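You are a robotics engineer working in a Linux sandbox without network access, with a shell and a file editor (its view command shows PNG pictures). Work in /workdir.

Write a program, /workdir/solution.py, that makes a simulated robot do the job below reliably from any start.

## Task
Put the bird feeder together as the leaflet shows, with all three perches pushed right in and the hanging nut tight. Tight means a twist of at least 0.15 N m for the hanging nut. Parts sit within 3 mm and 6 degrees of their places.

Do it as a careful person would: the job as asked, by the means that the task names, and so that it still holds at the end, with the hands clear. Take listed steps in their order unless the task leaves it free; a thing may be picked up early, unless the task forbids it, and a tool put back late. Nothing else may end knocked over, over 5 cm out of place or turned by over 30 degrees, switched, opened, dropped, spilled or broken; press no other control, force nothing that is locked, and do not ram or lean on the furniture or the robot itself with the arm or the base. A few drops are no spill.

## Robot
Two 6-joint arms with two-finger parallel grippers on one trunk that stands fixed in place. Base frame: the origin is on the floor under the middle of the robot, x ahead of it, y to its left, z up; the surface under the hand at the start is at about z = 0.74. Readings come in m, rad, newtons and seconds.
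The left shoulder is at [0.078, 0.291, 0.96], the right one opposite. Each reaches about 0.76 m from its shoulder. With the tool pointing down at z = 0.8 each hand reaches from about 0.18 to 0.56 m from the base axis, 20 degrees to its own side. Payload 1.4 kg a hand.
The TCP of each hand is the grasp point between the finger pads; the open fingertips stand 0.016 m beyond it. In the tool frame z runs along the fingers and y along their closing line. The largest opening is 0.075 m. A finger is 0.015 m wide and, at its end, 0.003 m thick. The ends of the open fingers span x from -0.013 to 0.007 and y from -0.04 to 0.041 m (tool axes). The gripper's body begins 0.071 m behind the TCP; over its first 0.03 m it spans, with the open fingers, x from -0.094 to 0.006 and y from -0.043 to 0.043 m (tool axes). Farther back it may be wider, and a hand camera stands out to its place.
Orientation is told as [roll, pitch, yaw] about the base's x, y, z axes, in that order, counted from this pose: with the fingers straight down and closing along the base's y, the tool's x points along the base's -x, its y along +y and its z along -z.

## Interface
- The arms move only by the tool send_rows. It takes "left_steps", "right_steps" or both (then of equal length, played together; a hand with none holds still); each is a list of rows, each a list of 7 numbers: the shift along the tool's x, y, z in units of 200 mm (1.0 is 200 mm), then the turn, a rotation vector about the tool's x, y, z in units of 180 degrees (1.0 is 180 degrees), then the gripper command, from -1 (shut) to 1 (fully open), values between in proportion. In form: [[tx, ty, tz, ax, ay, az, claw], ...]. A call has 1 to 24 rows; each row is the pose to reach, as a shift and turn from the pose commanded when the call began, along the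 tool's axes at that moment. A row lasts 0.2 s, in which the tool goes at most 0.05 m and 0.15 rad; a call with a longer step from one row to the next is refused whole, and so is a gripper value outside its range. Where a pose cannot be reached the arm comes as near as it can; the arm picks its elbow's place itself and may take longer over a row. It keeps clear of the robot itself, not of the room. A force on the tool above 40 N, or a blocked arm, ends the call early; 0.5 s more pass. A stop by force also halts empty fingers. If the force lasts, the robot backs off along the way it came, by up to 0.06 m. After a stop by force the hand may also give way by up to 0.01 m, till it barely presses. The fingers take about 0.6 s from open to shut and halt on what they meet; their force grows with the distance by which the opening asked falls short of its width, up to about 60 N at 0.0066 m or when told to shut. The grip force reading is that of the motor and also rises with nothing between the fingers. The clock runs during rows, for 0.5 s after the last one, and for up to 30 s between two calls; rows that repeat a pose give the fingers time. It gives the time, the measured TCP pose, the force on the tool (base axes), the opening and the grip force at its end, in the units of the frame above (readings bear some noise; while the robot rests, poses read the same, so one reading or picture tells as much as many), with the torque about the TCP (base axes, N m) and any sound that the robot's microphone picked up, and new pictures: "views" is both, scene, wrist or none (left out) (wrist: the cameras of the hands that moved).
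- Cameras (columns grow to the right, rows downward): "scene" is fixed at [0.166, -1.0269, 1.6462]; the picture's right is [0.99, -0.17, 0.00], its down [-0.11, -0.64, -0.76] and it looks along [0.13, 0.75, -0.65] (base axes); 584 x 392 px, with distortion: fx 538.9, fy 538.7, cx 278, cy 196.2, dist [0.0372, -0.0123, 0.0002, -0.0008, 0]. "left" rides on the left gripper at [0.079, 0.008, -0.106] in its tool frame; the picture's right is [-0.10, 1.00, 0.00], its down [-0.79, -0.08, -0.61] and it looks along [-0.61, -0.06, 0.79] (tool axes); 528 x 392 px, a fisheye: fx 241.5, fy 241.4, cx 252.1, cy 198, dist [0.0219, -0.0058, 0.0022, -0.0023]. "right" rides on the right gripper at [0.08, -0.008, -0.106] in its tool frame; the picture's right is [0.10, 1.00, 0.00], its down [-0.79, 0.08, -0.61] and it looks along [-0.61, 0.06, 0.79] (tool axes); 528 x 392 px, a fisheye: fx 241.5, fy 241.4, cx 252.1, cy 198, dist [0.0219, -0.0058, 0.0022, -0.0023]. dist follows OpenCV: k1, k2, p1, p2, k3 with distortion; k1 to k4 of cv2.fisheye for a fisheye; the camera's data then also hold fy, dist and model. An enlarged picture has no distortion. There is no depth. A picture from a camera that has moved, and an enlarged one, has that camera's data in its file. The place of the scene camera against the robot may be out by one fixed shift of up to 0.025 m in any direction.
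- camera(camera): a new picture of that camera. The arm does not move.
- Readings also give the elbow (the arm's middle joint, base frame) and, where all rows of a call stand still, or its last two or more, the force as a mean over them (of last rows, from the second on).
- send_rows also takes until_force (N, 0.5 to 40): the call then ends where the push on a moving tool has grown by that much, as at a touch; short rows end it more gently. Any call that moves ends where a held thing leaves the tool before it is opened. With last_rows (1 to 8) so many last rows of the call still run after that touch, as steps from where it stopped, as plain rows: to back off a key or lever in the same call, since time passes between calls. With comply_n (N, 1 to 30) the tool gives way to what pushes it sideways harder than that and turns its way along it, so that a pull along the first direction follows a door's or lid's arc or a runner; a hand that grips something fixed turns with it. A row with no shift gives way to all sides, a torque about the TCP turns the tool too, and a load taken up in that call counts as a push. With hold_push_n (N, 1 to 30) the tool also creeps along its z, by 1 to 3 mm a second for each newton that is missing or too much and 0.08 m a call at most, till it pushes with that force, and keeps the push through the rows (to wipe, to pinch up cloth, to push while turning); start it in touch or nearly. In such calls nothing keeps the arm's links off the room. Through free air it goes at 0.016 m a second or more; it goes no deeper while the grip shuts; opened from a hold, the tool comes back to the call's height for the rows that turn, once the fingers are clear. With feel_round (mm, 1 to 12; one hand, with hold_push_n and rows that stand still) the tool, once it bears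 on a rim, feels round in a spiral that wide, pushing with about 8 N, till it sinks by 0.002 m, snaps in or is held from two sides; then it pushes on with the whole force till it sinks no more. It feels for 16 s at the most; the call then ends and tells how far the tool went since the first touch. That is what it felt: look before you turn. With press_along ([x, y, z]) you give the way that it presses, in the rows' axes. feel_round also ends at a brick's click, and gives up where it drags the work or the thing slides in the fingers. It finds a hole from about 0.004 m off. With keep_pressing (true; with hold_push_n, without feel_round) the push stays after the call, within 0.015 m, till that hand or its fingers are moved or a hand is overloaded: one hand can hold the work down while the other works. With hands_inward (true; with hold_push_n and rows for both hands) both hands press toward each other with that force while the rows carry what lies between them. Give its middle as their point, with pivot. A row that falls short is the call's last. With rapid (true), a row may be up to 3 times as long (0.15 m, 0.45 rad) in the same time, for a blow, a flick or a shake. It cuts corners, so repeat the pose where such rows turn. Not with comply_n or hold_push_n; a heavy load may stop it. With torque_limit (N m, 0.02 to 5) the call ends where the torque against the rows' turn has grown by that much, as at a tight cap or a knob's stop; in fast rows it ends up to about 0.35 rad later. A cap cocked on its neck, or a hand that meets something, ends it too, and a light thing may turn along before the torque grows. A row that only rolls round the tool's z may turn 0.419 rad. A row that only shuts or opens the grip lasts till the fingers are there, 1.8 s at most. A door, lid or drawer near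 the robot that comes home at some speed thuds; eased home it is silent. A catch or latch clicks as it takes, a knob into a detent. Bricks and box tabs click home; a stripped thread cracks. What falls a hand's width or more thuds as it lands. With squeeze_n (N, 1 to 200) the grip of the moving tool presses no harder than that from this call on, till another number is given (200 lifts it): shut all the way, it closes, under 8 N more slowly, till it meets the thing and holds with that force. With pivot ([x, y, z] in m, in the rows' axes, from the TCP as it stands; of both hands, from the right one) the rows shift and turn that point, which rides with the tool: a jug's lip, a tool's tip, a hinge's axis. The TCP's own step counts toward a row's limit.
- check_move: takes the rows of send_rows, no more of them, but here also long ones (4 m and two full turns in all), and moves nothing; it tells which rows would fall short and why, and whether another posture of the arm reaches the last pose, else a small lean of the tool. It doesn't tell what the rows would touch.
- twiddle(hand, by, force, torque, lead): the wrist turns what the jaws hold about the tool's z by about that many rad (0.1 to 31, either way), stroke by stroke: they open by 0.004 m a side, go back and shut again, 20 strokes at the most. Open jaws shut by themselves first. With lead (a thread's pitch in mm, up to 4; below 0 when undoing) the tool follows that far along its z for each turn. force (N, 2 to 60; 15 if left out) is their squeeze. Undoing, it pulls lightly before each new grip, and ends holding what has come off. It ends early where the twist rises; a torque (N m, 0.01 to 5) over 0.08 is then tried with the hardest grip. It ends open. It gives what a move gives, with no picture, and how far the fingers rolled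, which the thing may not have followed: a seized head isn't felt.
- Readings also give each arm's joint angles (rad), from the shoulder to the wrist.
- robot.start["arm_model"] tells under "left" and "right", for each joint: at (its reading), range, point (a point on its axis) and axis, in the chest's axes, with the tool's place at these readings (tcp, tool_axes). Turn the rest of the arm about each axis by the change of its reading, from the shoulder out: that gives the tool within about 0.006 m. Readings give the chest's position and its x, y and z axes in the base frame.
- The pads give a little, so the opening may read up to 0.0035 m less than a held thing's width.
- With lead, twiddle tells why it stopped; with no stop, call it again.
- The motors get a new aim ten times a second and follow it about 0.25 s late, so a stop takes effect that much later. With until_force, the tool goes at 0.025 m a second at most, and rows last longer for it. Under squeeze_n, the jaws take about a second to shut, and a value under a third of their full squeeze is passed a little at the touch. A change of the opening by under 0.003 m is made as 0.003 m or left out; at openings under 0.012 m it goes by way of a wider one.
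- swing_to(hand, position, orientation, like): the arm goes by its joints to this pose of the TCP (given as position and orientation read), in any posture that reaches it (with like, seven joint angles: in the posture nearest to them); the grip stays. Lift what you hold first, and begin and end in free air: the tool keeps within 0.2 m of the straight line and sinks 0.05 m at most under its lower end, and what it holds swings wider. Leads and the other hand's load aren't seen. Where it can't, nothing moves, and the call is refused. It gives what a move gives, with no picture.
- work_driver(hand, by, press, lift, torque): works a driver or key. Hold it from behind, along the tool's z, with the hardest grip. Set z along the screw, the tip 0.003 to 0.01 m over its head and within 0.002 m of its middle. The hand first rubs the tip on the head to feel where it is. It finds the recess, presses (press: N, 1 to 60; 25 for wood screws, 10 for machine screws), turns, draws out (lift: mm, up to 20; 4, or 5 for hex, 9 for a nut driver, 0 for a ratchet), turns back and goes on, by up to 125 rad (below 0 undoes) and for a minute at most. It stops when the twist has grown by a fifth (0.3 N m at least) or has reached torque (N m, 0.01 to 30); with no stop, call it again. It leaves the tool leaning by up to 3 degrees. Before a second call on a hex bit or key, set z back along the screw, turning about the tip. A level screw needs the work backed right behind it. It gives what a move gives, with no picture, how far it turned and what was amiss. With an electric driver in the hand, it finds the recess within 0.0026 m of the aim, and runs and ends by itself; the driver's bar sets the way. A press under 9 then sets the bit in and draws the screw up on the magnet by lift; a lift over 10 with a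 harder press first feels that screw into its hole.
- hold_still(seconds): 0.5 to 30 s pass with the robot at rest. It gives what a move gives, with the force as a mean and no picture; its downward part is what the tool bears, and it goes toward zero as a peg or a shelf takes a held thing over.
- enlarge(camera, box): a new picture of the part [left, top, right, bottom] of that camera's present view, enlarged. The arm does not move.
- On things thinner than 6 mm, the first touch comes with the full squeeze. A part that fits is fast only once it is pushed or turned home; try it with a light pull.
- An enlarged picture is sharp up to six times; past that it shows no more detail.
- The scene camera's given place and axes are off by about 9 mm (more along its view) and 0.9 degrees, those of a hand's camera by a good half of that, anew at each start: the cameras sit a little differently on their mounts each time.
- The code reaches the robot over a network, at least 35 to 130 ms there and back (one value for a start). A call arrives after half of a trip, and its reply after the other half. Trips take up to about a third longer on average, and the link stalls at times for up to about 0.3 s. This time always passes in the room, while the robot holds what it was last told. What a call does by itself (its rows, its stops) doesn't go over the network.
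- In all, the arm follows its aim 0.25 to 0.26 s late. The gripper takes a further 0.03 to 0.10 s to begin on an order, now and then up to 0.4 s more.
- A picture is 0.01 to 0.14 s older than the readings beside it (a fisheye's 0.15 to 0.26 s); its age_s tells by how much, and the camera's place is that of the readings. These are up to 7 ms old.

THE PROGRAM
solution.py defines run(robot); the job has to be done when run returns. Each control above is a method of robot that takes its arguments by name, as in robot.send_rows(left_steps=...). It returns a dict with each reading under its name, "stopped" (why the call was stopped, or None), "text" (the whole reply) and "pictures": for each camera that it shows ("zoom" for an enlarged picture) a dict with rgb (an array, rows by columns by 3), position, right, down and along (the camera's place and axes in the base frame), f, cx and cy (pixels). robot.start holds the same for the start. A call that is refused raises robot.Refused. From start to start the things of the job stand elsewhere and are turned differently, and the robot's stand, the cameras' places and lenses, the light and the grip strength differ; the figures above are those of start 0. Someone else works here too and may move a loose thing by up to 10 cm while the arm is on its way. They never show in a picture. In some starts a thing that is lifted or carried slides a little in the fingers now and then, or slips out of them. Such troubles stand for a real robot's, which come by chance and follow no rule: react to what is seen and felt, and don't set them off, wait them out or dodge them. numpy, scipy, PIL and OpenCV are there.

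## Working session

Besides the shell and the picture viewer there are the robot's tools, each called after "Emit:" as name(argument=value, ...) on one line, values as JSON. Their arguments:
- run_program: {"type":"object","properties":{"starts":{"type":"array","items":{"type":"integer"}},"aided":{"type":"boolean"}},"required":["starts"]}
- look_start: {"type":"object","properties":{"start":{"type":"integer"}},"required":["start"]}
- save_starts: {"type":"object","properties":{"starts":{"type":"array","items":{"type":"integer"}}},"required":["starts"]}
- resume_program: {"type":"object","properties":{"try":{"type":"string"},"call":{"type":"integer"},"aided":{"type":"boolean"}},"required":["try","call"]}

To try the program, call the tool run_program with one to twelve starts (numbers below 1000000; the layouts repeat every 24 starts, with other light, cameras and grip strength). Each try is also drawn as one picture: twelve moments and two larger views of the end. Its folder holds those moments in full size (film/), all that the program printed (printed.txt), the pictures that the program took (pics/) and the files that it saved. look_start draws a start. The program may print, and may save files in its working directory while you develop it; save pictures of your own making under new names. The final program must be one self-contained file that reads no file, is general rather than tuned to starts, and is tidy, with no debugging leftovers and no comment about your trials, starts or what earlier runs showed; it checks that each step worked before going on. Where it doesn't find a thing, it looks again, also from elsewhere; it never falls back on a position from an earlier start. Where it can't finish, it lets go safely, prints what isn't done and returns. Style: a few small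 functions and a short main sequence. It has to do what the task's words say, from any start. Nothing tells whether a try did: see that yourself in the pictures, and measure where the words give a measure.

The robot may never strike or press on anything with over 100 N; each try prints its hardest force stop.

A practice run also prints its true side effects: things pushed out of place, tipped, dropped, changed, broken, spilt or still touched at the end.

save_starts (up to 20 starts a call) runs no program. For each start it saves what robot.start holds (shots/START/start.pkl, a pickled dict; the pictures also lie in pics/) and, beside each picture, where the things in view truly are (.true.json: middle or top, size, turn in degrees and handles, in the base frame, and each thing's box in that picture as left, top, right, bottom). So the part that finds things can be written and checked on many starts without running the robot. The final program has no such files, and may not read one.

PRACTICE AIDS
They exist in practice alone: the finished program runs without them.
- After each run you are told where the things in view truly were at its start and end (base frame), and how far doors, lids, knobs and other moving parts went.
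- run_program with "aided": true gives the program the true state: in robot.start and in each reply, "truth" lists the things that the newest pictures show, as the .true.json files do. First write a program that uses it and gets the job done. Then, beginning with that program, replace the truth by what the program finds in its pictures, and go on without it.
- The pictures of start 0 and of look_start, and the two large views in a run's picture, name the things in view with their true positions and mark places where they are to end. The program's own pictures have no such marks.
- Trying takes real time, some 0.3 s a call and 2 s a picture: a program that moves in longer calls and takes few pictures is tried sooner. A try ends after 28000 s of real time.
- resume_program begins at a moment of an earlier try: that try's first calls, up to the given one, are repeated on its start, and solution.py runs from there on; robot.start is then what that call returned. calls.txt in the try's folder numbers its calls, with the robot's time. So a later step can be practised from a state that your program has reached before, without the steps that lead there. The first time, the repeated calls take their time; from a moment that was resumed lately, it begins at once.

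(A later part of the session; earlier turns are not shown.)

```bash
cd /workdir && cat src/e_look.py
```

```text
# ---------------------------------------------------------------- finding the parts

AGREE = 0.55


def margin(arm, part):
    """How far from its believed place a part may show to this camera."""
    jacobian = part.seen_from(arm.camera)[:3]
    return 0.006 + 2.5 * np.sqrt(np.linalg.eigvalsh(jacobian @ arm.belief.cov @ jacobian.T).max())


def photograph(arm, part=None):
    """A picture from the hand's camera, enlarged on where the part may be; None if that is out of view."""
    if part is None:
        data = arm.bench.robot.camera(camera=arm.side)["pictures"][arm.side]
    else:
        points = apply(inv(arm.camera.pose) @ part.pose, part.kind.skin)
        usable = arm.lens.shows(points) & (unit(points)[:, 2] > 0.55)
        if usable.mean() < 0.4:
            return None
        pixels = arm.lens.pixels(points[usable])
        border = (margin(arm, part) / norm(points[usable]) * arm.lens.focal[0])[:, None]
        low, high = (pixels - border).min(0), (pixels + border).max(0)
        half = np.clip((high - low).max() / 2, 44, 150)
        middle = np.clip((low + high) / 2, half, arm.lens.size - half - 1)
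        corners = np.r_[middle - half, middle + half].astype(int).tolist()
        data = arm.bench.robot.enlarge(camera=arm.side, box=corners)["pictures"]["zoom"]
    picture = Picture(data)
    arm.read(picture.read_pose @ inv(arm.mount))
    return picture


def blockers(arm, part=None):
    """The solids that may hide the part from this camera, with their poses in the camera's frame."""
    found = [solid for hand in arm.bench.arms if part is not hand.tips for solid in hand.solids()]
    found.append(([Hull(box(*arm.bench.PLATFORM.T / MM))], SAME))
    eye, whole = arm.camera.pose[:3, 3], part.parent if part in (arm.bench.rod, arm.bench.lugs) else part
    for other in arm.bench.parts:
        if other.known and other is not whole and not other.kind.clear:
            if part is None or norm(np.cross(other.middle - eye, unit(part.middle - eye))) < (
                    other.kind.radius + 1.5 * part.kind.radius):
                found.append((other.kind.solids, other.pose))
    return [(solids, inv(arm.camera.pose) @ pose) for solids, pose in found]


def measure(arm, part, picture, any_turn=False):
    """Finds the part in the picture near where it is believed, and updates the belief.
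    Tells whether it is there, or gives None if too little of it can show."""
    camera, kind, hiding = arm.camera.pose, part.kind, blockers(arm, part)
    crop = Crop(picture, kind, inv(camera) @ part.pose, margin(arm, part))

    def expected():
        rows, sight = both(camera).T @ part.seen_from(arm.camera), apply(inv(camera), part.middle)
        to_origin = lever((inv(camera) @ part.pose)[:3, 3] - sight)
        noise = to_origin @ np.diag(np.repeat([0.12 * MM, 0.15 * MM / kind.radius], 3) ** 2) @ to_origin.T
        noise[:3, :3] += np.outer(sight, sight) * 0.004 ** 2
        return rows, rows @ arm.belief.cov @ rows.T + noise

    def trial(start):
        part.local = start
        prior, (jacobian, doubt) = inv(camera) @ part.pose, expected()
        _, pose, left_open = scan(crop, kind, prior[None], doubt, hiding)
        pose, information, agreement = fit(crop, kind, sift(crop, kind, pose, left_open, hiding), prior, doubt, hiding)
        return agreement, start, jacobian, doubt, twist_between(prior, pose), information

    starts = [before := part.local]
    if any_turn and kind.period:
        turns = frame(part.middle, np.outer(np.arange(-18, 18) * kind.period / 36, Z)) @ frame(-part.middle) @ part.pose
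        starts = [before @ inv(part.pose) @ half[scan(crop, kind, inv(camera) @ half, expected()[1], hiding)[0]]
                  for half in np.split(turns, 2)]
    agreement, start, jacobian, doubt, twist, information = best(map(trial, starts))
    seen = bool(agreement > AGREE and twist @ solve(doubt, twist) < 40)
    part.local = start if seen else before
    if seen:
        arm.belief.update(jacobian, doubt, twist, information)
    return seen if information.any() else None


def look(arm, part):
    """Measures a part in a new picture; if it isn't as believed, allows that it or the arm is a little off."""
    picture = photograph(arm, part)
    seen = picture and measure(arm, part, picture)
    if seen is False and part in arm.bench.parts:
        before = arm.belief.cov.copy()
        arm.loosen(np.diag(np.r_[np.zeros(arm.PLAY.start), 4 * arm.PLAY_SIZE] ** 2))
        part.loosen(spread(4, 4, 4, 6, 6, 6) if part.parent else spread(6, 6, 0, 0, 0, 8 * bool(part.kind.period)))
        seen = measure(arm, part, photograph(arm, part) or picture, not part.parent and part.kind is not DISH)
        if not seen:
            arm.belief.cov = before
    return seen


def search(arm, wanted, picture):
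    """Looks over the arm's half of the board for those of these parts whose place isn't known."""
    bench = arm.bench
    for part in wanted:
        if part.known:
            continue
        kind, yaw, last_seen = part.kind, spot_of(part.pose, part.kind)[2], (part.parent, part.local)
        height = 0.015 if kind is DISH else apply(kind.rest, kind.middle)[2]
        spots = colour_spots(from_above(picture, arm.camera.pose, height, blockers(arm), bench.board), kind)
        places = np.dstack([GRID, np.full(spots.shape, BOARD + 0.015)])
        missing = [other for other in bench.parts if other.rides_on(part) or not other.known]
        spots[bench.distance(places, missing + bench.cradles, False) < 0.006] = 0
        spots[(abs(GRID - bench.board.mean(0)) > np.ptp(bench.board, axis=0) / 2 + 0.03).any(-1)] = 0
        spots[GRID[..., 1] * arm.outward < -0.01 - kind.radius] = 0
        for _ in range(2):
            if spots.max() < 0.12:
                break
            place = GRID.reshape(-1, 2)[spots.argmax()]
            spots[norm(GRID - place) < max(0.03, 0.7 * kind.radius)] = 0
            part.rest(*place, yaw, 4 + 0.12 * kind.radius / MM)
            aim_along(arm, part)
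            close = photograph(arm, part)
            part.known = bool(close and measure(arm, part, close, any_turn=True))
            if part.known:
                break
            part.parent, part.local = last_seen


def aim_along(arm, part):
    """Notes that a part's place was read off this camera's picture, so that it shares the camera's errors."""
    change = np.eye(len(arm.belief.cov))
    carried = (lever(part.pose[:3, 3] - arm.camera.pose[:3, 3]) @ arm.camera.jacobian())[:3]
    sight = part.pose[:3, 3] - arm.camera.pose[:3, 3]
    change[part.errors][:2] += (carried - np.outer(sight / sight[2], carried[2]))[:2]
    arm.belief.cov = change @ arm.belief.cov @ change.T


def hand_poses(at, yaws, tilts, rolls=0.0):
    """Poses of the tool at a point; with a positive tilt the camera rises over that point."""
    return chain(frame(at), spin(Z, yaws), FINGERS_DOWN, spin(Y, tilts), spin(X, rolls))


def lookouts(arm):
    """Poses of the tool from which its camera overlooks the board; the arm parks at the first."""
    return [hand_poses((x, arm.outward * y, z), arm.outward * yaw, tilt)[0] for x, y, z, yaw, tilt in (
        (0.3, 0.33, 1.0, 0, -0.05), (0.38, 0.22, 1.04, -0.4, -0.35), (0.45, 0.33, 1.0, 0, -0.3),
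        (0.3, 0.12, 1.0, -0.5, -0.05))]


def park(*arms):
    """Takes arms to their side, as far as the way is free; twice, as one may first be in the other's way."""
    for arm in arms * len(arms):
        home = lookouts(arm)[0]
        if abs(arm.joints - arm.joints_for(home)).max() > 0.15:
            arm.try_travel(home)


def watch(arm, point, prefer, distances=(0.19, 0.25, 0.32)):
    """Brings the camera to see a point past the fingers, from the free place that gets the best mark for its joint
    angles, the way to the camera and its distance. Tells whether there was such a place."""
    if any(part.kind is ROOF for part in arm.held):
        sights = unit(array([(-0.04, 0, 1)]))
    else:
        sights = unit(array([(-0.25, 0, 1), (-0.7, 0.65, 0.75), (-0.7, -0.65, 0.75)]))[:3 if arm.gap < 0.02 else 1]
    aimed = frame(-arm.mount[:3, 3] - np.multiply.outer(distances, sights))
    poses = chain(hand_poses(point, angles(18), np.arange(-1.3, 0.61, 0.19), np.arange(-0.9, 1, 0.3)), aimed)
    joints, eyes = arm.joints_for(poses), (poses @ arm.mount)[:, :3, 3] - point
    leeway = arm.leeway(joints)
    marks = np.where(leeway > 0.1, prefer(np.nan_to_num(joints), unit(eyes), norm(eyes)) + np.minimum(leeway, 0.3), -99)
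    ranked = np.argsort(-marks)[:min((marks > -99).sum(), 1500)]
    sight_lines = point + eyes[ranked, None] * np.linspace(0.2, 0.9, 8)[:, None]
    room = arm.bench.distance(sight_lines, arm.held + arm.other.held, arm.bench.floor == BOARD)
    open_view = (np.minimum(room, arm.other.distance(sight_lines)) / norm(sight_lines - point)).min(1, initial=0.25)
    marks = marks[ranked] + 5 * open_view
    ranked = ranked[np.argsort(-marks)[:(open_view > 0).sum()]]
    for batch in np.array_split(ranked, 10):
        free = batch[arm.clearance(joints[batch]) > 0.022] if len(batch) else []
        if len(free) and arm.try_travel(poses[free[0]]):
            return True
    return False


def watch_across(arm, point, axis, steep):
    """Brings the camera to see a point from close by, across this axis, and about this steeply from above."""
    return watch(arm, point, lambda joints, ways, distances: -abs(ways @ axis) - 0.5 * abs(ways[:, 2] - steep)
                 - 4 * distances - 0.05 * norm(joints - arm.joints))


def watch_near(arm, point, pose):
    """Brings the camera to see a point from a posture close to that for this pose, so that their errors are alike."""
    near = arm.joints_for(pose)
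    return watch(arm, point, lambda joints, ways, distances: -norm(joints - near) - 2 * distances)


def sweep(bench, wanted):
    """Searches for these parts from where the hands are, then from the lookouts; tells whether all were found."""
    views = [(arm, None) for arm in bench.arms] + [(arm, pose) for arm in bench.arms for pose in lookouts(arm)[::-1]]
    for arm, pose in views:
        if all(part.known for part in wanted):
            break
        if pose is not None:
            park(arm.other)
            arm.try_travel(pose)
        search(arm, wanted, photograph(arm))
    return all(part.known for part in wanted)


def take_stock(bench, parts):
    """Looks whether those of these parts that are loose are still where they were, and finds those that aren't."""
    for part in parts:
        if part.known and part.parent is None:
            arm = min(bench.arms, key=lambda arm: norm(arm.pose[:3, 3] - part.middle))
            riders = [rider for rider in (bench.roof, bench.collar) if rider.parent is part]
            part.known = look(arm, part) is not False or any(
                look(eye, thing) for eye, thing in [(arm.other, part)] + [(arm, rider) for rider in riders])
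    if not sweep(bench, parts):
        raise Trouble("cannot find the " + next(part.kind.name for part in parts if not part.known))


def calibrate(arm):
    """Looks at the dish from postures far apart, which shows the errors of the arm's joints and camera."""
    dish, visited = arm.bench.dish, [arm.joints]

    def novelty(joints, ways, distances):
        return cdist(joints, visited).min(1) - 0.25 * norm(joints - arm.joints) - 3 * distances - 9 * (ways[:, 2] < 0.6)

    for _ in range(6):
        if watch(arm, dish.pose[:3, 3] + 0.02 * Z, novelty, (0.3, 0.34, 0.38)):
            visited.append(arm.joints)
            if look(arm, dish) is False:
                take_stock(arm.bench, [dish])


def outline_board(bench, greys):
    """Puts the board where these maps from above are grey, with other colours round it."""
    size = (BOARD_SIZE / 0.0025).astype(int)
    kernel = np.pad(np.ones(size), 12, constant_values=-2)
    score = cv2.filter2D(np.sign(np.sum(greys, 0)).astype(np.float32), -1, kernel, borderType=cv2.BORDER_CONSTANT)
    bench.board = GRID.reshape(-1, 2)[score.argmax()] + np.outer((-0.5, 0.5), BOARD_SIZE)


def survey(bench):
    """Learns the errors of both arms, and finds the board."""
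    for arm in bench.arms:
        for pose in lookouts(arm)[:2] * (arm.claw == 1):
            arm.travel(pose)
            if look(arm, arm.tips):
                break
        arm.grip(0)
    take_stock(bench, [bench.dish])
    greys = []
    for arm in bench.arms:
        park(arm.other)
        calibrate(arm)
        for pose in lookouts(arm)[1::-1]:
            arm.travel(pose)
            colour = from_above(photograph(arm), arm.camera.pose, 0, blockers(arm), bench.board)
            greys.append(np.where(norm(colour) < 0.25, 1.5, -1.0 * (colour[..., 0] < 9)))
    outline_board(bench, greys)


def find_parts(bench):
    """Finds all parts, and notes the cradles in which the perches lie."""
    take_stock(bench, bench.parts)
    bench.floor = BOARD
    bench.perches.sort(key=lambda perch: norm(perch.middle - bench.dish.middle))
    for perch, cradles in zip(bench.perches, bench.cradles):
        cradles.place(perch, SAME, spread(0.1, 0.1, 0.1, 0.1, 0.1, 0.1))
        cradles.attach(None)
```

```bash
cd /workdir && cat src/f_handle.py
```

```text
# ---------------------------------------------------------------- handling

ROUND = spin(Z, angles(18))


class Grip:
    """Ways to hold a part: poses of the tool in its frame, turns that leave it the same, width, squeeze,
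    how much wider the fingers open, and poses that are second best."""

    def __init__(self, poses, turns, width, squeeze, slack=22, makeshift=()):
        self.poses, self.worth = array([*poses, *makeshift]), np.repeat([1, 0.4], [len(poses), len(makeshift)])
        self.turns, self.width, self.squeeze = turns, width * MM, squeeze
        self.gap = min((width + slack) * MM, OPEN)

    def holds(self, arm):
        return arm.claw == -1 and abs(arm.gap - self.width + 0.001) < 0.004


def tip_grips(heights, tilts, yaws=0.0, across=SAME):
    """Poses of the tool that hold with the ends of the fingers at these heights of a part's axis."""
    return chain(shift(Z, array(heights) * MM), across, hand_poses(0 * Z, yaws, array(tilts) * DEG), shift(Z, -0.01))


GRIPS = {
    DISH: Grip(tip_grips((160, 177), (-30, -15, 0), angles(18)), SAME[None], 6, 60),
    CONE: Grip(np.vstack([tip_grips(9.5, (12, 16, 20)), tip_grips(11, (-10, -25))]), ROUND, 38, 35),
    COLLAR: Grip(tip_grips(46, (-30, 12, 16, 20), angles(18)[:6]), THIRDS, 56, 55),
    PERCH: Grip(tip_grips(49.5, (-25, -15, -5, 5, 12), pi, inv(LYING)), spin(Z, angles(36)), 12, 60, 8,
                tip_grips(49.5, (-10, 0), (0, pi), inv(LYING)) @ shift(Z, -0.004)),
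    TUBE: Grip(tip_grips((55, 70), (-55, -40, -25, -10)), ROUND, 54.6, 20),
    ROOF: Grip(tip_grips(26, (-45, -30, -15, 0, 12)), ROUND, 25.2, 45),
    NUT: Grip(tip_grips(6, (-130, -110, -95, -80, -70, 70, 90, 110, 130)), ROUND, 26, 45, 18),
}


def rate_ways(arm, part, way, holds, grip=None):
    """The marks for bringing a part along a way, for each turn and hold."""
    grip = grip or GRIPS[part.kind]
    return arm.rate(way @ (grip.turns[:, None] @ holds)[:, :, None], [grip.gap, grip.width], part)


def approach(tools, length):
    """These poses of the tool, drawn back as steeply as the pads allow."""
    across = tools[..., :3, 1]
    return frame(unit(Z - across * across[..., 2:]) * length) @ tools


def rate_grasps(arm, part, holds):
    """The marks for taking a part where it is, for each turn and hold."""
    grip = GRIPS[part.kind]
    tools = part.pose @ grip.turns[:, None] @ holds
    return arm.rate(np.stack([approach(tools, 0.045), tools], 2), [grip.gap, grip.width], part)


def from_over(pose):
    return shift(Z, array([0.045, 0])) @ pose


def plan_carry(bench, part, way, detour=0.0):
    """The mark, arm and hold for picking a part up and bringing it along a way. A hold that can only be taken
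    after the part has been moved counts with the share `detour`."""
    plans, holds = [], GRIPS[part.kind].poses
    ends = [rate_ways(arm, part, way, holds).max(0) * GRIPS[part.kind].worth for arm in bench.arms]
    for arm, marks in zip(bench.arms, array(ends)):
        if marks.any():
            marks[marks > 0] *= rate_grasps(arm, part, holds[marks > 0]).max(0)
        plans.append((marks.max(), arm, holds[marks.argmax()]))
    if detour * np.max(ends) > best(plans)[0]:
        lifted = max(rate_grasps(arm, part, holds).max() for arm in bench.arms)
        plans.append((detour * np.max(ends) * lifted ** 0.3, None, None))
    return best(plans)


def open_for(arm, part, joints):
    """Opens the fingers round a part, a little wider than they need if there is room in this posture."""
    gaps = np.minimum(GRIPS[part.kind].gap + array([0, 0.005, 0.01]), OPEN)
    arm.grip(max(gaps, key=lambda gap: gap + min(3 * (arm.clearance(joints[None], [gap], part)[0] - 0.002), 0)))


def grasp(arm, part, hold):
    """Shuts the hand on a part."""
    grip, marks = GRIPS[part.kind], rate_grasps(arm, part, hold[None])
    if not marks.any():
        raise Trouble("the %s arm cannot reach the %s" % (arm.side, part.kind.name))
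    hold = grip.turns[marks.argmax()] @ hold
    open_for(arm, part, arm.joints_for(part.pose @ hold))
    arm.travel(approach(part.pose @ hold, 0.045))
    for length in (0.02, 0):
        if not look(arm, part):
            raise Trouble("cannot see the " + part.kind.name)
        arm.settle(approach(part.pose @ hold, length), 1.3 * MM + 0.1 * length)
    arm.grip(0, grip.squeeze)
    if not grip.holds(arm):
        raise Trouble("missed the " + part.kind.name)
    part.picked_at = part.pose
    part.place(arm, inv(hold), spread(0.1, 0.4, 0.1, 1, 0.1, 1))
    allow_slide(part, 2)


def allow_slide(part, size):
    """Allows that a held part has slid by some millimetres, and as many degrees, between the pads."""
    part.loosen(spread(*size * array([1, 0.1, 1, 0.3, 1.3, 0.3])), shift(Z, 0.01))
    part.loosen(spread(0, 0, 0, 0, 0, 1.3 * size * bool(part.kind.period)), part.local)


def pick(arm, part, hold, lift=0.045):
    grasp(arm, part, hold)
    arm.settle(shift(Z, lift) @ arm.pose, 3 * MM)
    if not look(arm, part):
        raise Trouble("lost the " + part.kind.name)


class Track:
    """A straight way of a held part along the z of a frame fixed on another part; stations are heights on it."""

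    def __init__(self, arm, part, base, frames, stations):
        self.arm, self.part, self.base, grip = arm, part, base, GRIPS[part.kind]
        ways = base.pose @ chain(frames, grip.turns)[:, None] @ shift(Z, array(stations))
        marks = arm.rate(ways @ inv(part.local), [grip.gap, grip.width], part)
        if marks.max() == 0:
            raise Trouble("the %s arm cannot bring the %s there" % (arm.side, part.kind.name))
        self.frame = chain(frames, grip.turns)[marks.argmax()]

    def tool(self, height, sway=SAME):
        return self.base.pose @ self.frame @ shift(Z, height) @ sway @ inv(self.part.local)

    @property
    def height(self):
        return (inv(self.base.pose @ self.frame) @ self.part.pose)[2, 3]

    def settle(self, height, within):
        self.arm.settle(self.tool(height), within, self.part.local[:3, 3], self.part.pose[:3, 2])

    def sink(self, stop):
        """Goes down in short steps as long as the part follows; tells whether it got there."""
        for height in np.r_[np.arange(self.height - 0.006, stop, -0.006), stop - 0.002, stop - 0.003]:
            self.arm.glide(self.tool(height), 0.25, 0 * Z)
            if self.height < stop + 0.001 or self.height > height + 0.0045:
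                break
        return self.height < stop + 0.002

    def wiggle(self, stop):
        """Presses lightly while it leads the part round in a spiral, and turns a keyed one to and fro;
        tells whether the part then goes down."""
        t = np.linspace(0, 1, 100)
        spiral = 2.5 * MM * np.sin(pi * t ** 1.5) * np.exp(8j * pi * t)
        turns = np.sin(6 * pi * t) * 3.5 * DEG * (self.part.kind is COLLAR)
        poses = self.tool(self.height, frame(np.c_[spiral.real, spiral.imag, 0 * t], np.outer(turns, Z)))
        self.arm.follow(self.arm.joints_for(poses), 0.25, -3.5 * self.part.pose[:3, 2], rows=28)
        return self.sink(stop)


def let_go(arm, part, parent):
    part.attach(parent)
    open_for(arm, part, arm.joints)
    arm.withdraw()


def look_over(arm, parts):
    """Looks at parts that stand together, from half above; tells whether the first was seen."""
    watch(arm, parts[0].middle * [1, 1, 0] + Z * (BOARD + 0.04), lambda joints, ways, distances:
          -3 * abs(ways[:, 2] - 0.75) - 3 * abs(distances - 0.25) - 0.3 * norm(joints - arm.joints))
    return [look(arm, part) for part in parts][0]


def find_lugs(arm):
    """Looks closely at the lugs, which alone show how the dish is turned."""
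    dish, lugs = arm.bench.dish, arm.bench.lugs
    if look_over(arm, [dish]) and (picture := photograph(arm, lugs)):
        dish.loosen(spread(0, 0, 0, 0, 0, 3))
        measure(arm, lugs, picture, any_turn=True)
        dish.local, lugs.local = lugs.pose, SAME


def set_down(arm, part, goal):
    grip = GRIPS[part.kind]
    goals = goal @ grip.turns
    goal = goals[arm.rate(from_over(goals[:, None]) @ inv(part.local), [grip.gap, grip.width], part).argmax()]
    arm.travel(shift(Z, 0.02) @ goal @ inv(part.local))
    allow_slide(part, 2)
    look(arm, part)
    arm.settle(shift(Z, 0.006) @ goal @ inv(part.local), 2 * MM)
    arm.glide(shift(Z, -0.002) @ goal @ inv(part.local), 0.15)
    let_go(arm, part, None)
    part.rest_again(5)
    if not look_over(arm, [other for other in (arm.bench.collar,) if other.parent is part] + [part]):
        raise Trouble("lost the " + part.kind.name)


def free_places(bench, part, spots):
    """The poses for those spots (x, y, yaw) at which a part, with all that rides on it, would stand free on the board."""
    load = [other for other in bench.parts if other.known and other.rides_on(part)]
    skin = apply(part.kind.rest @ inv(part.pose), np.vstack([apply(other.pose, other.kind.skin) for other in load]))
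    skin = np.vstack([skin * [share, share, 1] for share in (0.3, 0.65, 1)])
    on_board = (abs(spots[:, :2] - bench.board.mean(0)) < BOARD_SIZE / 2 - 0.6 * part.kind.bulk[0][1] - 0.015).all(1)
    poses = frame(spots[on_board] * [1, 1, 0] + Z * BOARD, spots[on_board] * Z)
    standing = apply(poses, skin[skin[:, 2] < 0.09])
    room = np.minimum(bench.distance(standing, load, room=False), bench.distance(standing + 0.03 * Z, load))
    return poses[room.min(1, initial=1) > 0.012] @ shift(Z, -0.008 * (part.kind is PERCH)) @ part.kind.rest


def arrange(bench, part, mark):
    """Moves a part to the place on the board that gets the best mark, unless its mark is good already."""
    here, dice, top, chosen = part.local, bench.dice, 1.5 * mark(), None
    spots = dice.uniform([bench.board[0, 0], -0.35, -pi], [bench.board[1, 0], 0.35, pi], (900, 3))
    for _ in range(3 * int(top < 1.5 * bench.good)):
        for goal in free_places(bench, part, spots)[:120]:
            part.local = goal
            worth = mark()
            part.local = here
            if worth > top:
                ease, arm, hold = plan_carry(bench, part, from_over(goal))
                if worth * ease ** 0.3 > top:
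                    top, chosen = worth * ease ** 0.3, (arm, hold, goal)
        spots = dice.normal(spot_of(chosen[2], part.kind), [0.02, 0.02, 0.25], (25, 3)) if chosen else spots[::-1]
    if chosen:
        arm, hold, goal = chosen
        pick(arm, part, hold, 0.02)
        set_down(arm, part, goal)
        park(arm)


def prepare(bench, part, plan, outlook=lambda: 1):
    """Moves the feeder, while its rod is free, and then the part, if that makes for a better plan; gives the plan."""
    if not bench.roof.rides_on(bench.dish):
        arrange(bench, bench.dish, lambda: (ahead := outlook()) and ahead * plan(0.15)[0])
    arrange(bench, part, lambda: plan(0)[0])
    mark, *how = plan(0)
    if mark == 0 or outlook() == 0:
        raise Trouble("there is no room or reach for the " + part.kind.name)
    return how
```

```bash
cd /workdir && cat src/g_perch.py src/h_job.py; cat dev/full.py
```

```text
# ---------------------------------------------------------------- fitting parts

HOME, MOUTH = 30 * MM, 48 * MM                     # how far out a tenon's tip is when home, and a socket's mouth
OVER = ROD_TOP + 7 * MM

# Heights over the board at which a part meets its fit, is let go, and sits.
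HEIGHTS = {kind: array(heights) * MM for kind, heights in {
    CONE: (182, 52, 13.5), COLLAR: (26, 13.5, 13.5), TUBE: (72.5, 63.5, 63.5), ROOF: (168, 139.5, 139.5),
    NUT: (182, 178, 178)}.items()}
NUT_SEAT, PITCH = 172.3 * MM, 1 * MM
EYE_GRIP = Grip(tip_grips(25, (0, -10), pi / 2), spin(Z, angles(24)), 5.1, 40, 35)


def doubt_across(part, base):
    """How unsure the part's place against its base is, across its own axis."""
    rows = (both(part.pose).T @ part.seen_from(base))[:2]
    return np.sqrt(np.linalg.eigvalsh(rows @ part.belief.cov @ rows.T).max())


def enter(track, meet, depth, marks):
    """Brings a held part onto or into its base at this height, and so much deeper. It looks at the part and at
    these marks, with the other hand too if need be; where the part bears on a rim, it backs off and tries again."""
    arm, part, eyes = track.arm, track.part, [track.arm]
    for attempt in range(5):
        track.settle(meet + 0.007, 1.5 * MM)
        allow_slide(part, 1)
        seen = []
        for eye in eyes:
            look(eye, part)
            seen += [look(eye, mark) for mark in marks]
        if attempt in (1, 3) or attempt == 0 and (doubt_across(part, track.base) > 0.6 * MM or not any(seen)):
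            arm.other.grip(0)
            point = apply(track.base.pose @ track.frame, Z * (meet + 0.007))
            if watch_across(arm.other, point, part.pose[:3, 2], 0.6 if part.kind is PERCH else 0.1):
                eyes = [arm, arm.other]
                seen += [look(arm.other, mark) for mark in marks]
                look(arm.other, part)
        if False in seen and not any(seen):
            raise Trouble("cannot see the feeder")
        track.settle(meet + 0.003, 0.7 * MM)
        if track.sink(meet - depth) or track.wiggle(meet - depth):
            return
        arm.bench.dish.loosen(spread(1, 1, 0, 0, 0, 1))
    raise Trouble("the %s does not go in" % part.kind.name)


def confirm(arm, part, marks):
    """Looks at a part on the feeder, from elsewhere too if need be; tells whether it is where it is believed.
    A perch is looked at from its side."""
    axis = part.pose[:3, 2] * (part.kind is PERCH)
    for steep in (0.7, 0.4) if axis.any() else (None, 0.7, 0.3):
        if steep is None or watch(arm, part.middle, lambda joints, ways, distances: -3 * (
                abs(ways @ axis) + abs(ways[:, 2] - steep) + abs(distances - 0.22)) - 0.2 * norm(joints - arm.joints)):
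            if [look(arm, thing) for thing in marks + [part]][-1]:
                return True
    return False


def plan_perch(bench, perch, detour):
    taken = [other.local[:3, 2] for other in bench.perches if other.parent is bench.collar]
    way = shift(Z, array([MOUTH + 0.012, HOME]))
    return best((*plan_carry(bench, perch, bench.collar.pose @ socket @ way, detour), socket)
                for socket in SOCKETS if all(axis @ socket[:3, 2] < 0.5 for axis in taken))


def fit_perch(bench, perch):
    collar = bench.collar
    if perch.parent is not collar:
        arm, hold, socket = prepare(bench, perch, lambda detour: plan_perch(bench, perch, detour))
        pick(arm, perch, hold)
        track = Track(arm, perch, collar, socket, [MOUTH + 0.012, HOME])
        watch_near(arm, collar.middle + 0.02 * Z, track.tool(MOUTH))
        if not any([look(arm, part) for part in (collar, bench.dish)]):
            raise Trouble("cannot see the feeder")
        arm.travel(track.tool(MOUTH + 0.017))
        enter(track, MOUTH, MOUTH - HOME - 0.004, [collar, bench.dish])
        arm.glide(track.tool(HOME), 0.25, 0 * Z)
        arm.press(-4 * perch.pose[:3, 2])
        let_go(arm, perch, collar)
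        if is_home(arm, perch):
            return
    push_home(bench, perch)


def is_home(arm, perch):
    """Measures whether a perch that has just been pushed is right in."""
    bench, socket = arm.bench, max(SOCKETS, key=lambda socket: socket[:3, 2] @ perch.local[:3, 2])
    perch.place(bench.collar, socket @ shift(Z, HOME), spread(0.4, 0.4, 2, 3, 3, 0.1), socket @ shift(Z, MOUTH - 0.004))
    bench.dish.loosen(spread(1.5, 1.5, 0, 0, 0, 1))
    if not confirm(arm, perch, [bench.collar]):
        check_not_dropped(bench, perch)
    return norm(perch.local[:2, 3]) < HOME + 2 * MM


def beyond(perch, gap):
    return frame(apply(perch.pose, Z * (74 * MM + gap)))


def plan_push(bench, perch):
    """The mark, the arm, and the tool's pose against the fingertips, for pushing on the end of a perch."""
    inward = -perch.pose[:3, 2]
    tools = hand_poses(0 * Z, angles(18), np.arange(-0.9, 0.7, 0.25), (-0.5, 0, 0.5)) @ shift(Z, -0.01)
    tools = tools[(tools[:, :3, 2] @ inward > -0.3) & (tools[:, :3, 0] @ inward > -0.4)]
    marks = [arm.rate(array([beyond(perch, 0.02), beyond(perch, 0)]) @ tools[:, None], [0], perch) for arm in bench.arms]
    return best((row.max(), arm, tools[row.argmax()]) for row, arm in zip(marks, bench.arms))


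def push_home(bench, perch):
    """Pushes on the end of a perch with shut fingertips; the perches fit loosely, and work their way out in time."""
    mark, arm, tool = plan_push(bench, perch)
    arm.grip(0)
    if mark > 0:
        arm.travel(beyond(perch, 0.02) @ tool)
        if not any([look(arm, part) for part in (bench.dish, perch)]):
            raise Trouble("cannot see the feeder")
        arm.settle(beyond(perch, 0.013) @ tool, 2 * MM)
        arm.glide(shift(Z, MM) @ beyond(perch, -MM) @ tool, 0.15)
        arm.glide(beyond(perch, 0.02) @ tool)
    if not is_home(arm, perch):
        raise Trouble("a perch does not go right in")


def check_not_dropped(bench, part):
    """For a part that was felt to go home but doesn't show there: makes sure that it doesn't lie on the board."""
    base, local, part.known = part.parent, part.local, False
    if sweep(bench, [part]):
        raise Trouble("the %s has come off" % part.kind.name)
    part.place(base, local, spread(1, 1, 1, 2, 2, 5))
    part.known = True


def plan_stack(bench, part, detour):
    return plan_carry(bench, part, bench.dish.pose @ shift(Z, np.linspace(OVER, HEIGHTS[part.kind][1], 3)), detour)


def plan_turning(bench):
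    """The mark, the arm, and the tool's pose against the nut at the start of half a turn clockwise."""
    way = bench.dish.pose @ shift(Z, HEIGHTS[NUT][2]) @ spin(Z, -np.linspace(0, pi, 7))
    rated = [(rate_ways(arm, bench.nut, way, EYE_GRIP.poses, EYE_GRIP), arm) for arm in bench.arms]
    return best((marks.max(), arm, chain(EYE_GRIP.turns, EYE_GRIP.poses)[marks.argmax()]) for marks, arm in rated)


def last_steps(bench):
    """How well the nut can be put on and turned, and the perches be pushed, where the feeder stands."""
    mark = min(1, 2 * plan_turning(bench)[0])
    for perch in bench.perches:
        mark = mark and min(mark, 3 * plan_push(bench, perch)[0])
    return mark and min(mark, 8 * plan_stack(bench, bench.nut, 0.2)[0])


def stack(bench, part):
    dish, (meet, stop, seat) = bench.dish, HEIGHTS[part.kind]
    if part.rides_on(dish):
        return
    arm, hold = prepare(bench, part, lambda detour: plan_stack(bench, part, detour),
                        lambda: last_steps(bench) if part is bench.roof else 1)
    if part is bench.collar:
        find_lugs(arm)
    pick(arm, part, hold)
    base = bench.collar if part is bench.tube else dish
    track = Track(arm, part, base, shift(Z, -FLOOR * (base is not dish)), np.linspace(OVER, stop, 3))
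    marks = [other for other in (bench.collar, bench.roof, dish) if other.rides_on(dish)]
    watch_near(arm, bench.rod.pose[:3, 3] - 0.06 * Z, track.tool(OVER))
    if not any([look(arm, other) for other in marks + [bench.rod]]):
        raise Trouble("cannot see the feeder")
    arm.travel(track.tool(OVER + 0.006))
    try:
        lower(track, marks)
    except Trouble:
        arm.glide(track.tool(OVER + 0.006))
        raise
    let_go(arm, part, base)
    turn = turned(Z, X, part.local[:3, 0]) if part is bench.nut else turned(Z, X, track.frame[:3, 0])
    part.place(base, frame(track.frame[:3, 3] + Z * seat, Z * turn), spread(0.6, 0.6, 2, 1.5, 1.5, 3))
    if not confirm(arm, part, marks[-1:]):
        check_not_dropped(bench, part)


def lower(track, marks):
    """Brings a held part from over the rod down to where it is let go."""
    arm, part, (meet, stop, _) = track.arm, track.part, HEIGHTS[track.part.kind]
    if meet < 0.1:
        allow_slide(part, 1)
        look(arm, part)
        arm.glide(track.tool(meet + 0.025))
    enter(track, meet, min(meet - stop, 0.012), marks + [arm.bench.rod] * int(meet > 0.1))
    if stop < meet - 0.013:
        park(arm.other)
        arm.glide(track.tool(stop + 0.008), 0.3)
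        if not track.sink(stop):
            raise Trouble("the %s does not go down" % part.kind.name)


def tighten(bench, nut):
    """Turns the nut by its eye, half a turn at a time, until the wrist feels it tight."""
    dish, (mark, arm, first) = bench.dish, plan_turning(bench)
    if mark == 0:
        raise Trouble("cannot reach the nut's eye")

    def tool(turn):
        return dish.pose @ shift(Z, nut.local[2, 3]) @ spin(Z, -turn) @ first

    def reached(pose):
        return turned(Z, pose[:3, 1], tool(pi / 2)[:3, 1]) + pi / 2

    def swing(turn, **options):
        return arm.follow(arm.joints_for(tool(np.linspace(reached(arm.pose), turn, 40))), **options)

    arm.grip(EYE_GRIP.gap)
    way = arm.way_out(tool(np.linspace(0, pi, 7)))
    arm.travel(arm.pose_at(way[-1]))
    if not [look(arm, part) for part in (nut, bench.roof)][-1]:
        raise Trouble("cannot see the feeder")
    arm.follow(arm.way_out([tool(reached(arm.pose))])[::-1], 0.3)
    stops = 0
    for _ in range(18):
        start = (turned(Z, nut.local[:3, 0], first[:3, 1]) + 0.3) % pi - 0.3
        swing(start)
        look(arm, bench.roof)
        arm.settle(tool(start), 1.2 * MM)
        arm.grip(0, EYE_GRIP.squeeze)
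        if not EYE_GRIP.holds(arm):
            raise Trouble("missed the nut's eye")
        stopped = swing(pi, push=-4 * Z, torque_limit=0.3)
        turn = reached(arm.pose) - start
        arm.grip(EYE_GRIP.gap)
        height = max(nut.local[2, 3] - PITCH * turn / 2 / pi, NUT_SEAT)
        nut.place(dish, frame(Z * height, Z * (turned(Z, X, first[:3, 1]) - start - turn)), spread(0.2, 0.2, 1, 0.2, 0.2, 5))
        dish.loosen(spread(1, 1, 0, 0, 0, 2))
        stops = (stops + 1) * stopped
        if stops == 2:
            break
    way = arm.way_out(tool(np.linspace(0, pi, 7)))
    swing(reached(arm.pose_at(way[0])))
    arm.follow(way, 0.3)
    confirm(arm, nut, [bench.roof])
    if stops < 2 or nut.local[2, 3] > NUT_SEAT + 2.5 * MM:
        raise Trouble("the nut does not get tight")


# ---------------------------------------------------------------- the job

def free_hands(bench):
    """Puts back what a hand still holds, gives up what it has lost, and takes both hands away."""
    for arm in sorted(bench.arms, key=lambda arm: len(arm.held)):
        for part in [part for part in arm.held if part.parent is arm]:
            if GRIPS[part.kind].holds(arm):
                set_down(arm, part, part.picked_at)
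            else:
                part.rest_again(30)
                part.known = False
        if arm.clearance(arm.joints[None])[0] < 0.005:
            arm.grip(min(arm.gap + 0.02, OPEN))
            arm.withdraw()
        park(arm)
    park(*bench.arms)


def lower_and_open(bench):
    """The last resort: brings what a hand holds straight down until it touches, and lets go of it."""
    for arm in bench.arms:
        if arm.held:
            drop = min(apply(part.pose, part.kind.skin)[:, 2].min() for part in arm.held) - BOARD
            path = arm.line(shift(Z, -drop) @ arm.pose)
            arm.follow(path[np.isfinite(path).all(1)], 0.3, until_force=6)
            let_go(arm, next(part for part in arm.held if part.parent is arm), None)


def do_step(bench, step, part):
    if any(arm.held for arm in bench.arms):
        take_stock(bench, [bench.dish])
    free_hands(bench)
    take_stock(bench, bench.parts)
    step(bench, part)


def attempt(action, bench, *details):
    """Tries an action several times, each time asking for an easier layout; tells whether it worked."""
    for arm in bench.arms:
        arm.shunned = []
    for bench.good in (0.15, 0.15, 0.25, 0.25, 0.35):
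        try:
            action(bench, *details)
            return True
        except Trouble as why:
            print("trouble:", why)
            for arm in bench.arms:
                arm.shunned.append(arm.joints)
    return False


def steps(bench):
    return ([(stack, bench.cone), (stack, bench.collar)] + [(fit_perch, perch) for perch in bench.perches]
            + [(stack, bench.tube), (stack, bench.roof), (stack, bench.nut), (tighten, bench.nut)]
            + [(push_home, perch) for perch in bench.perches])


def run(robot):
    bench = Bench(robot)
    ready = attempt(survey, bench) and attempt(find_parts, bench)
    to_do = steps(bench)
    while ready and to_do and attempt(do_step, bench, *to_do[0]):
        to_do.pop(0)
    if not attempt(free_hands, bench):
        attempt(lower_and_open, bench)
    for step, part in to_do:
        print("not done: %s (%s)" % (step.__name__.replace("_", " "), part.kind.name))
import sys; sys.path.insert(0,'/workdir/dev')
from harness import *
import harness
def truth(b):
    if not G.truth: return
    b.robot.camera(camera='scene'); T=G.truth; d=next((t for t in T if t['name']=='feeder dish'),None)
    if d: log('   truth',[(t['name'].split()[-1][:4],round(1e3*float(np.hypot(*np.subtract(t['centre'],d['centre'])[:2])),1),round(1e3*t['foot_top_z'][0]-749),t.get('tilt')) for t in T if np.hypot(*np.subtract(t['centre'],d['centre'])[:2])<.08 and 'board' not in t['name']])
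def trace(name,fmt=lambda *a:''):
    f=getattr(F,name)
    def g(*a,**k):
        log('>',name,fmt(*a)); return f(*a,**k)
    g.__name__=name; setattr(F,name,g)
trace('set_down',lambda a,p,g:'%s %s %s'%(a.side,p.kind.name,g[:2,3])); trace('grasp',lambda a,p,h:'%s %s'%(a.side,p.kind.name)); trace('enter'); trace('sweep',lambda b,w:[p.kind.name for p in w if not p.known]); trace('let_go'); trace('check_not_dropped'); trace('watch_across'); trace('confirm'); trace('push_home'); trace('tighten')
_tg=F.Arm.glide
def tglide(self,goal,*a):
    _tg(self,goal,*a); t=G.track
    if t: d=twist_between(SAME,inv(t.base.pose@t.frame)@t.part.pose)*U; d[:2]=(t.frame[:3,:3]@np.r_[d[:2],0])[[0,2] if abs(t.frame[2,2])<.5 else [0,1]]; log('   sink want %.1f'%(1e3*(inv(t.base.pose@t.frame)@goal@t.part.local)[2,3]),d.round(1),G.reply[self.side+'_force'])
F.Arm.glide=tglide; G.track=None
_sink=F.Track.sink
def sink(self,stop):
    d=twist_between(SAME,inv(self.base.pose@self.frame)@self.part.pose)*U; log('   sink from',d.round(1),'doubt %.2f'%(1e3*doubt_across(self.part,self.base)))
    G.track=self
    try: r=_sink(self,stop)
    finally: G.track=None
    if not r: log('   sink failed')
    return r
F.Track.sink=sink
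_home=F.is_home
def home(a,p):
    r=_home(a,p); log('   perch out %.1f'%(1e3*norm(p.local[:2,3])-30)); return r
F.is_home=home
_prep=F.prepare
def prep(b,part,plan,*a):
    t=time.time(); r=_prep(b,part,plan,*a); log('> plan',part.kind.name,r[0].side,'%.2f'%plan(0)[0],'%ds'%(time.time()-t)); return r
F.prepare=prep
_send=F.Arm.send
def send(self,aims,loaded,**k):
    r=_send(self,aims,loaded,**k); f=G.reply[self.side+'_force']
    if r or norm(f)>14: log('   force',self.side[0],f,G.reply[self.side+'_wrist_torque'])
    return r
F.Arm.send=send
_grip=F.Arm.grip
def grip(self,gap,*a):
    _grip(self,gap,*a)
    if a: log('   grip',self.side[0],self.gap,G.reply[self.side+'_force'])
F.Arm.grip=grip
def say(*s):
    s=' '.join(map(str,s))
    log('!!',s); print(G.n,s)
    e=sys.exc_info()[2]
    if e: log('   at',[(x.name,x.lineno) for x in traceback.extract_tb(e) if 'feeder' in x.filename])
F.print=say; G.moves=False
_att=F.attempt
def att(action,b,*a):
    if a: mark('s%d'%[s[1] is a[1] and s[0].__name__==a[0].__name__ for s in F.steps(b)].index(True))
    r=_att(action,b,*a); truth(b); return r
F.attempt=att
def job(b,first,last):
    if first<0: F.attempt(F.survey,b); F.attempt(F.find_parts,b); report(b)
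    for step,part in F.steps(b)[max(first,0):last]:
        if not F.attempt(F.do_step,b,step,part): say('not done: '+part.kind.name); break
    F.attempt(F.free_hands,b); mark('end')
def main(robot,ck=None,last=None):
    t=time.time(); b=begin(robot,ck and glob.glob('/workdir/runs/%s*/ck_s%d.pkl'%ck)[0]); guarded(job,b,ck[1] if ck else -1,last); log('END %ds'%(time.time()-t),{k:(v[0],int(v[1])) for k,v in G.cost.items()},'cpu %d'%time.process_time())
trace('find_lugs')
_wig=F.Track.wiggle
def wig(self,stop):
    log('   wiggle'); return _wig(self,stop)
F.Track.wiggle=wig
def spoil_collar():
    init=F.Track.__init__
    def f(self,arm,part,*a):
        init(self,arm,part,*a)
        if part.kind is COLLAR: self.frame=self.frame@spin(Z,3*DEG)
    F.Track.__init__=f
```

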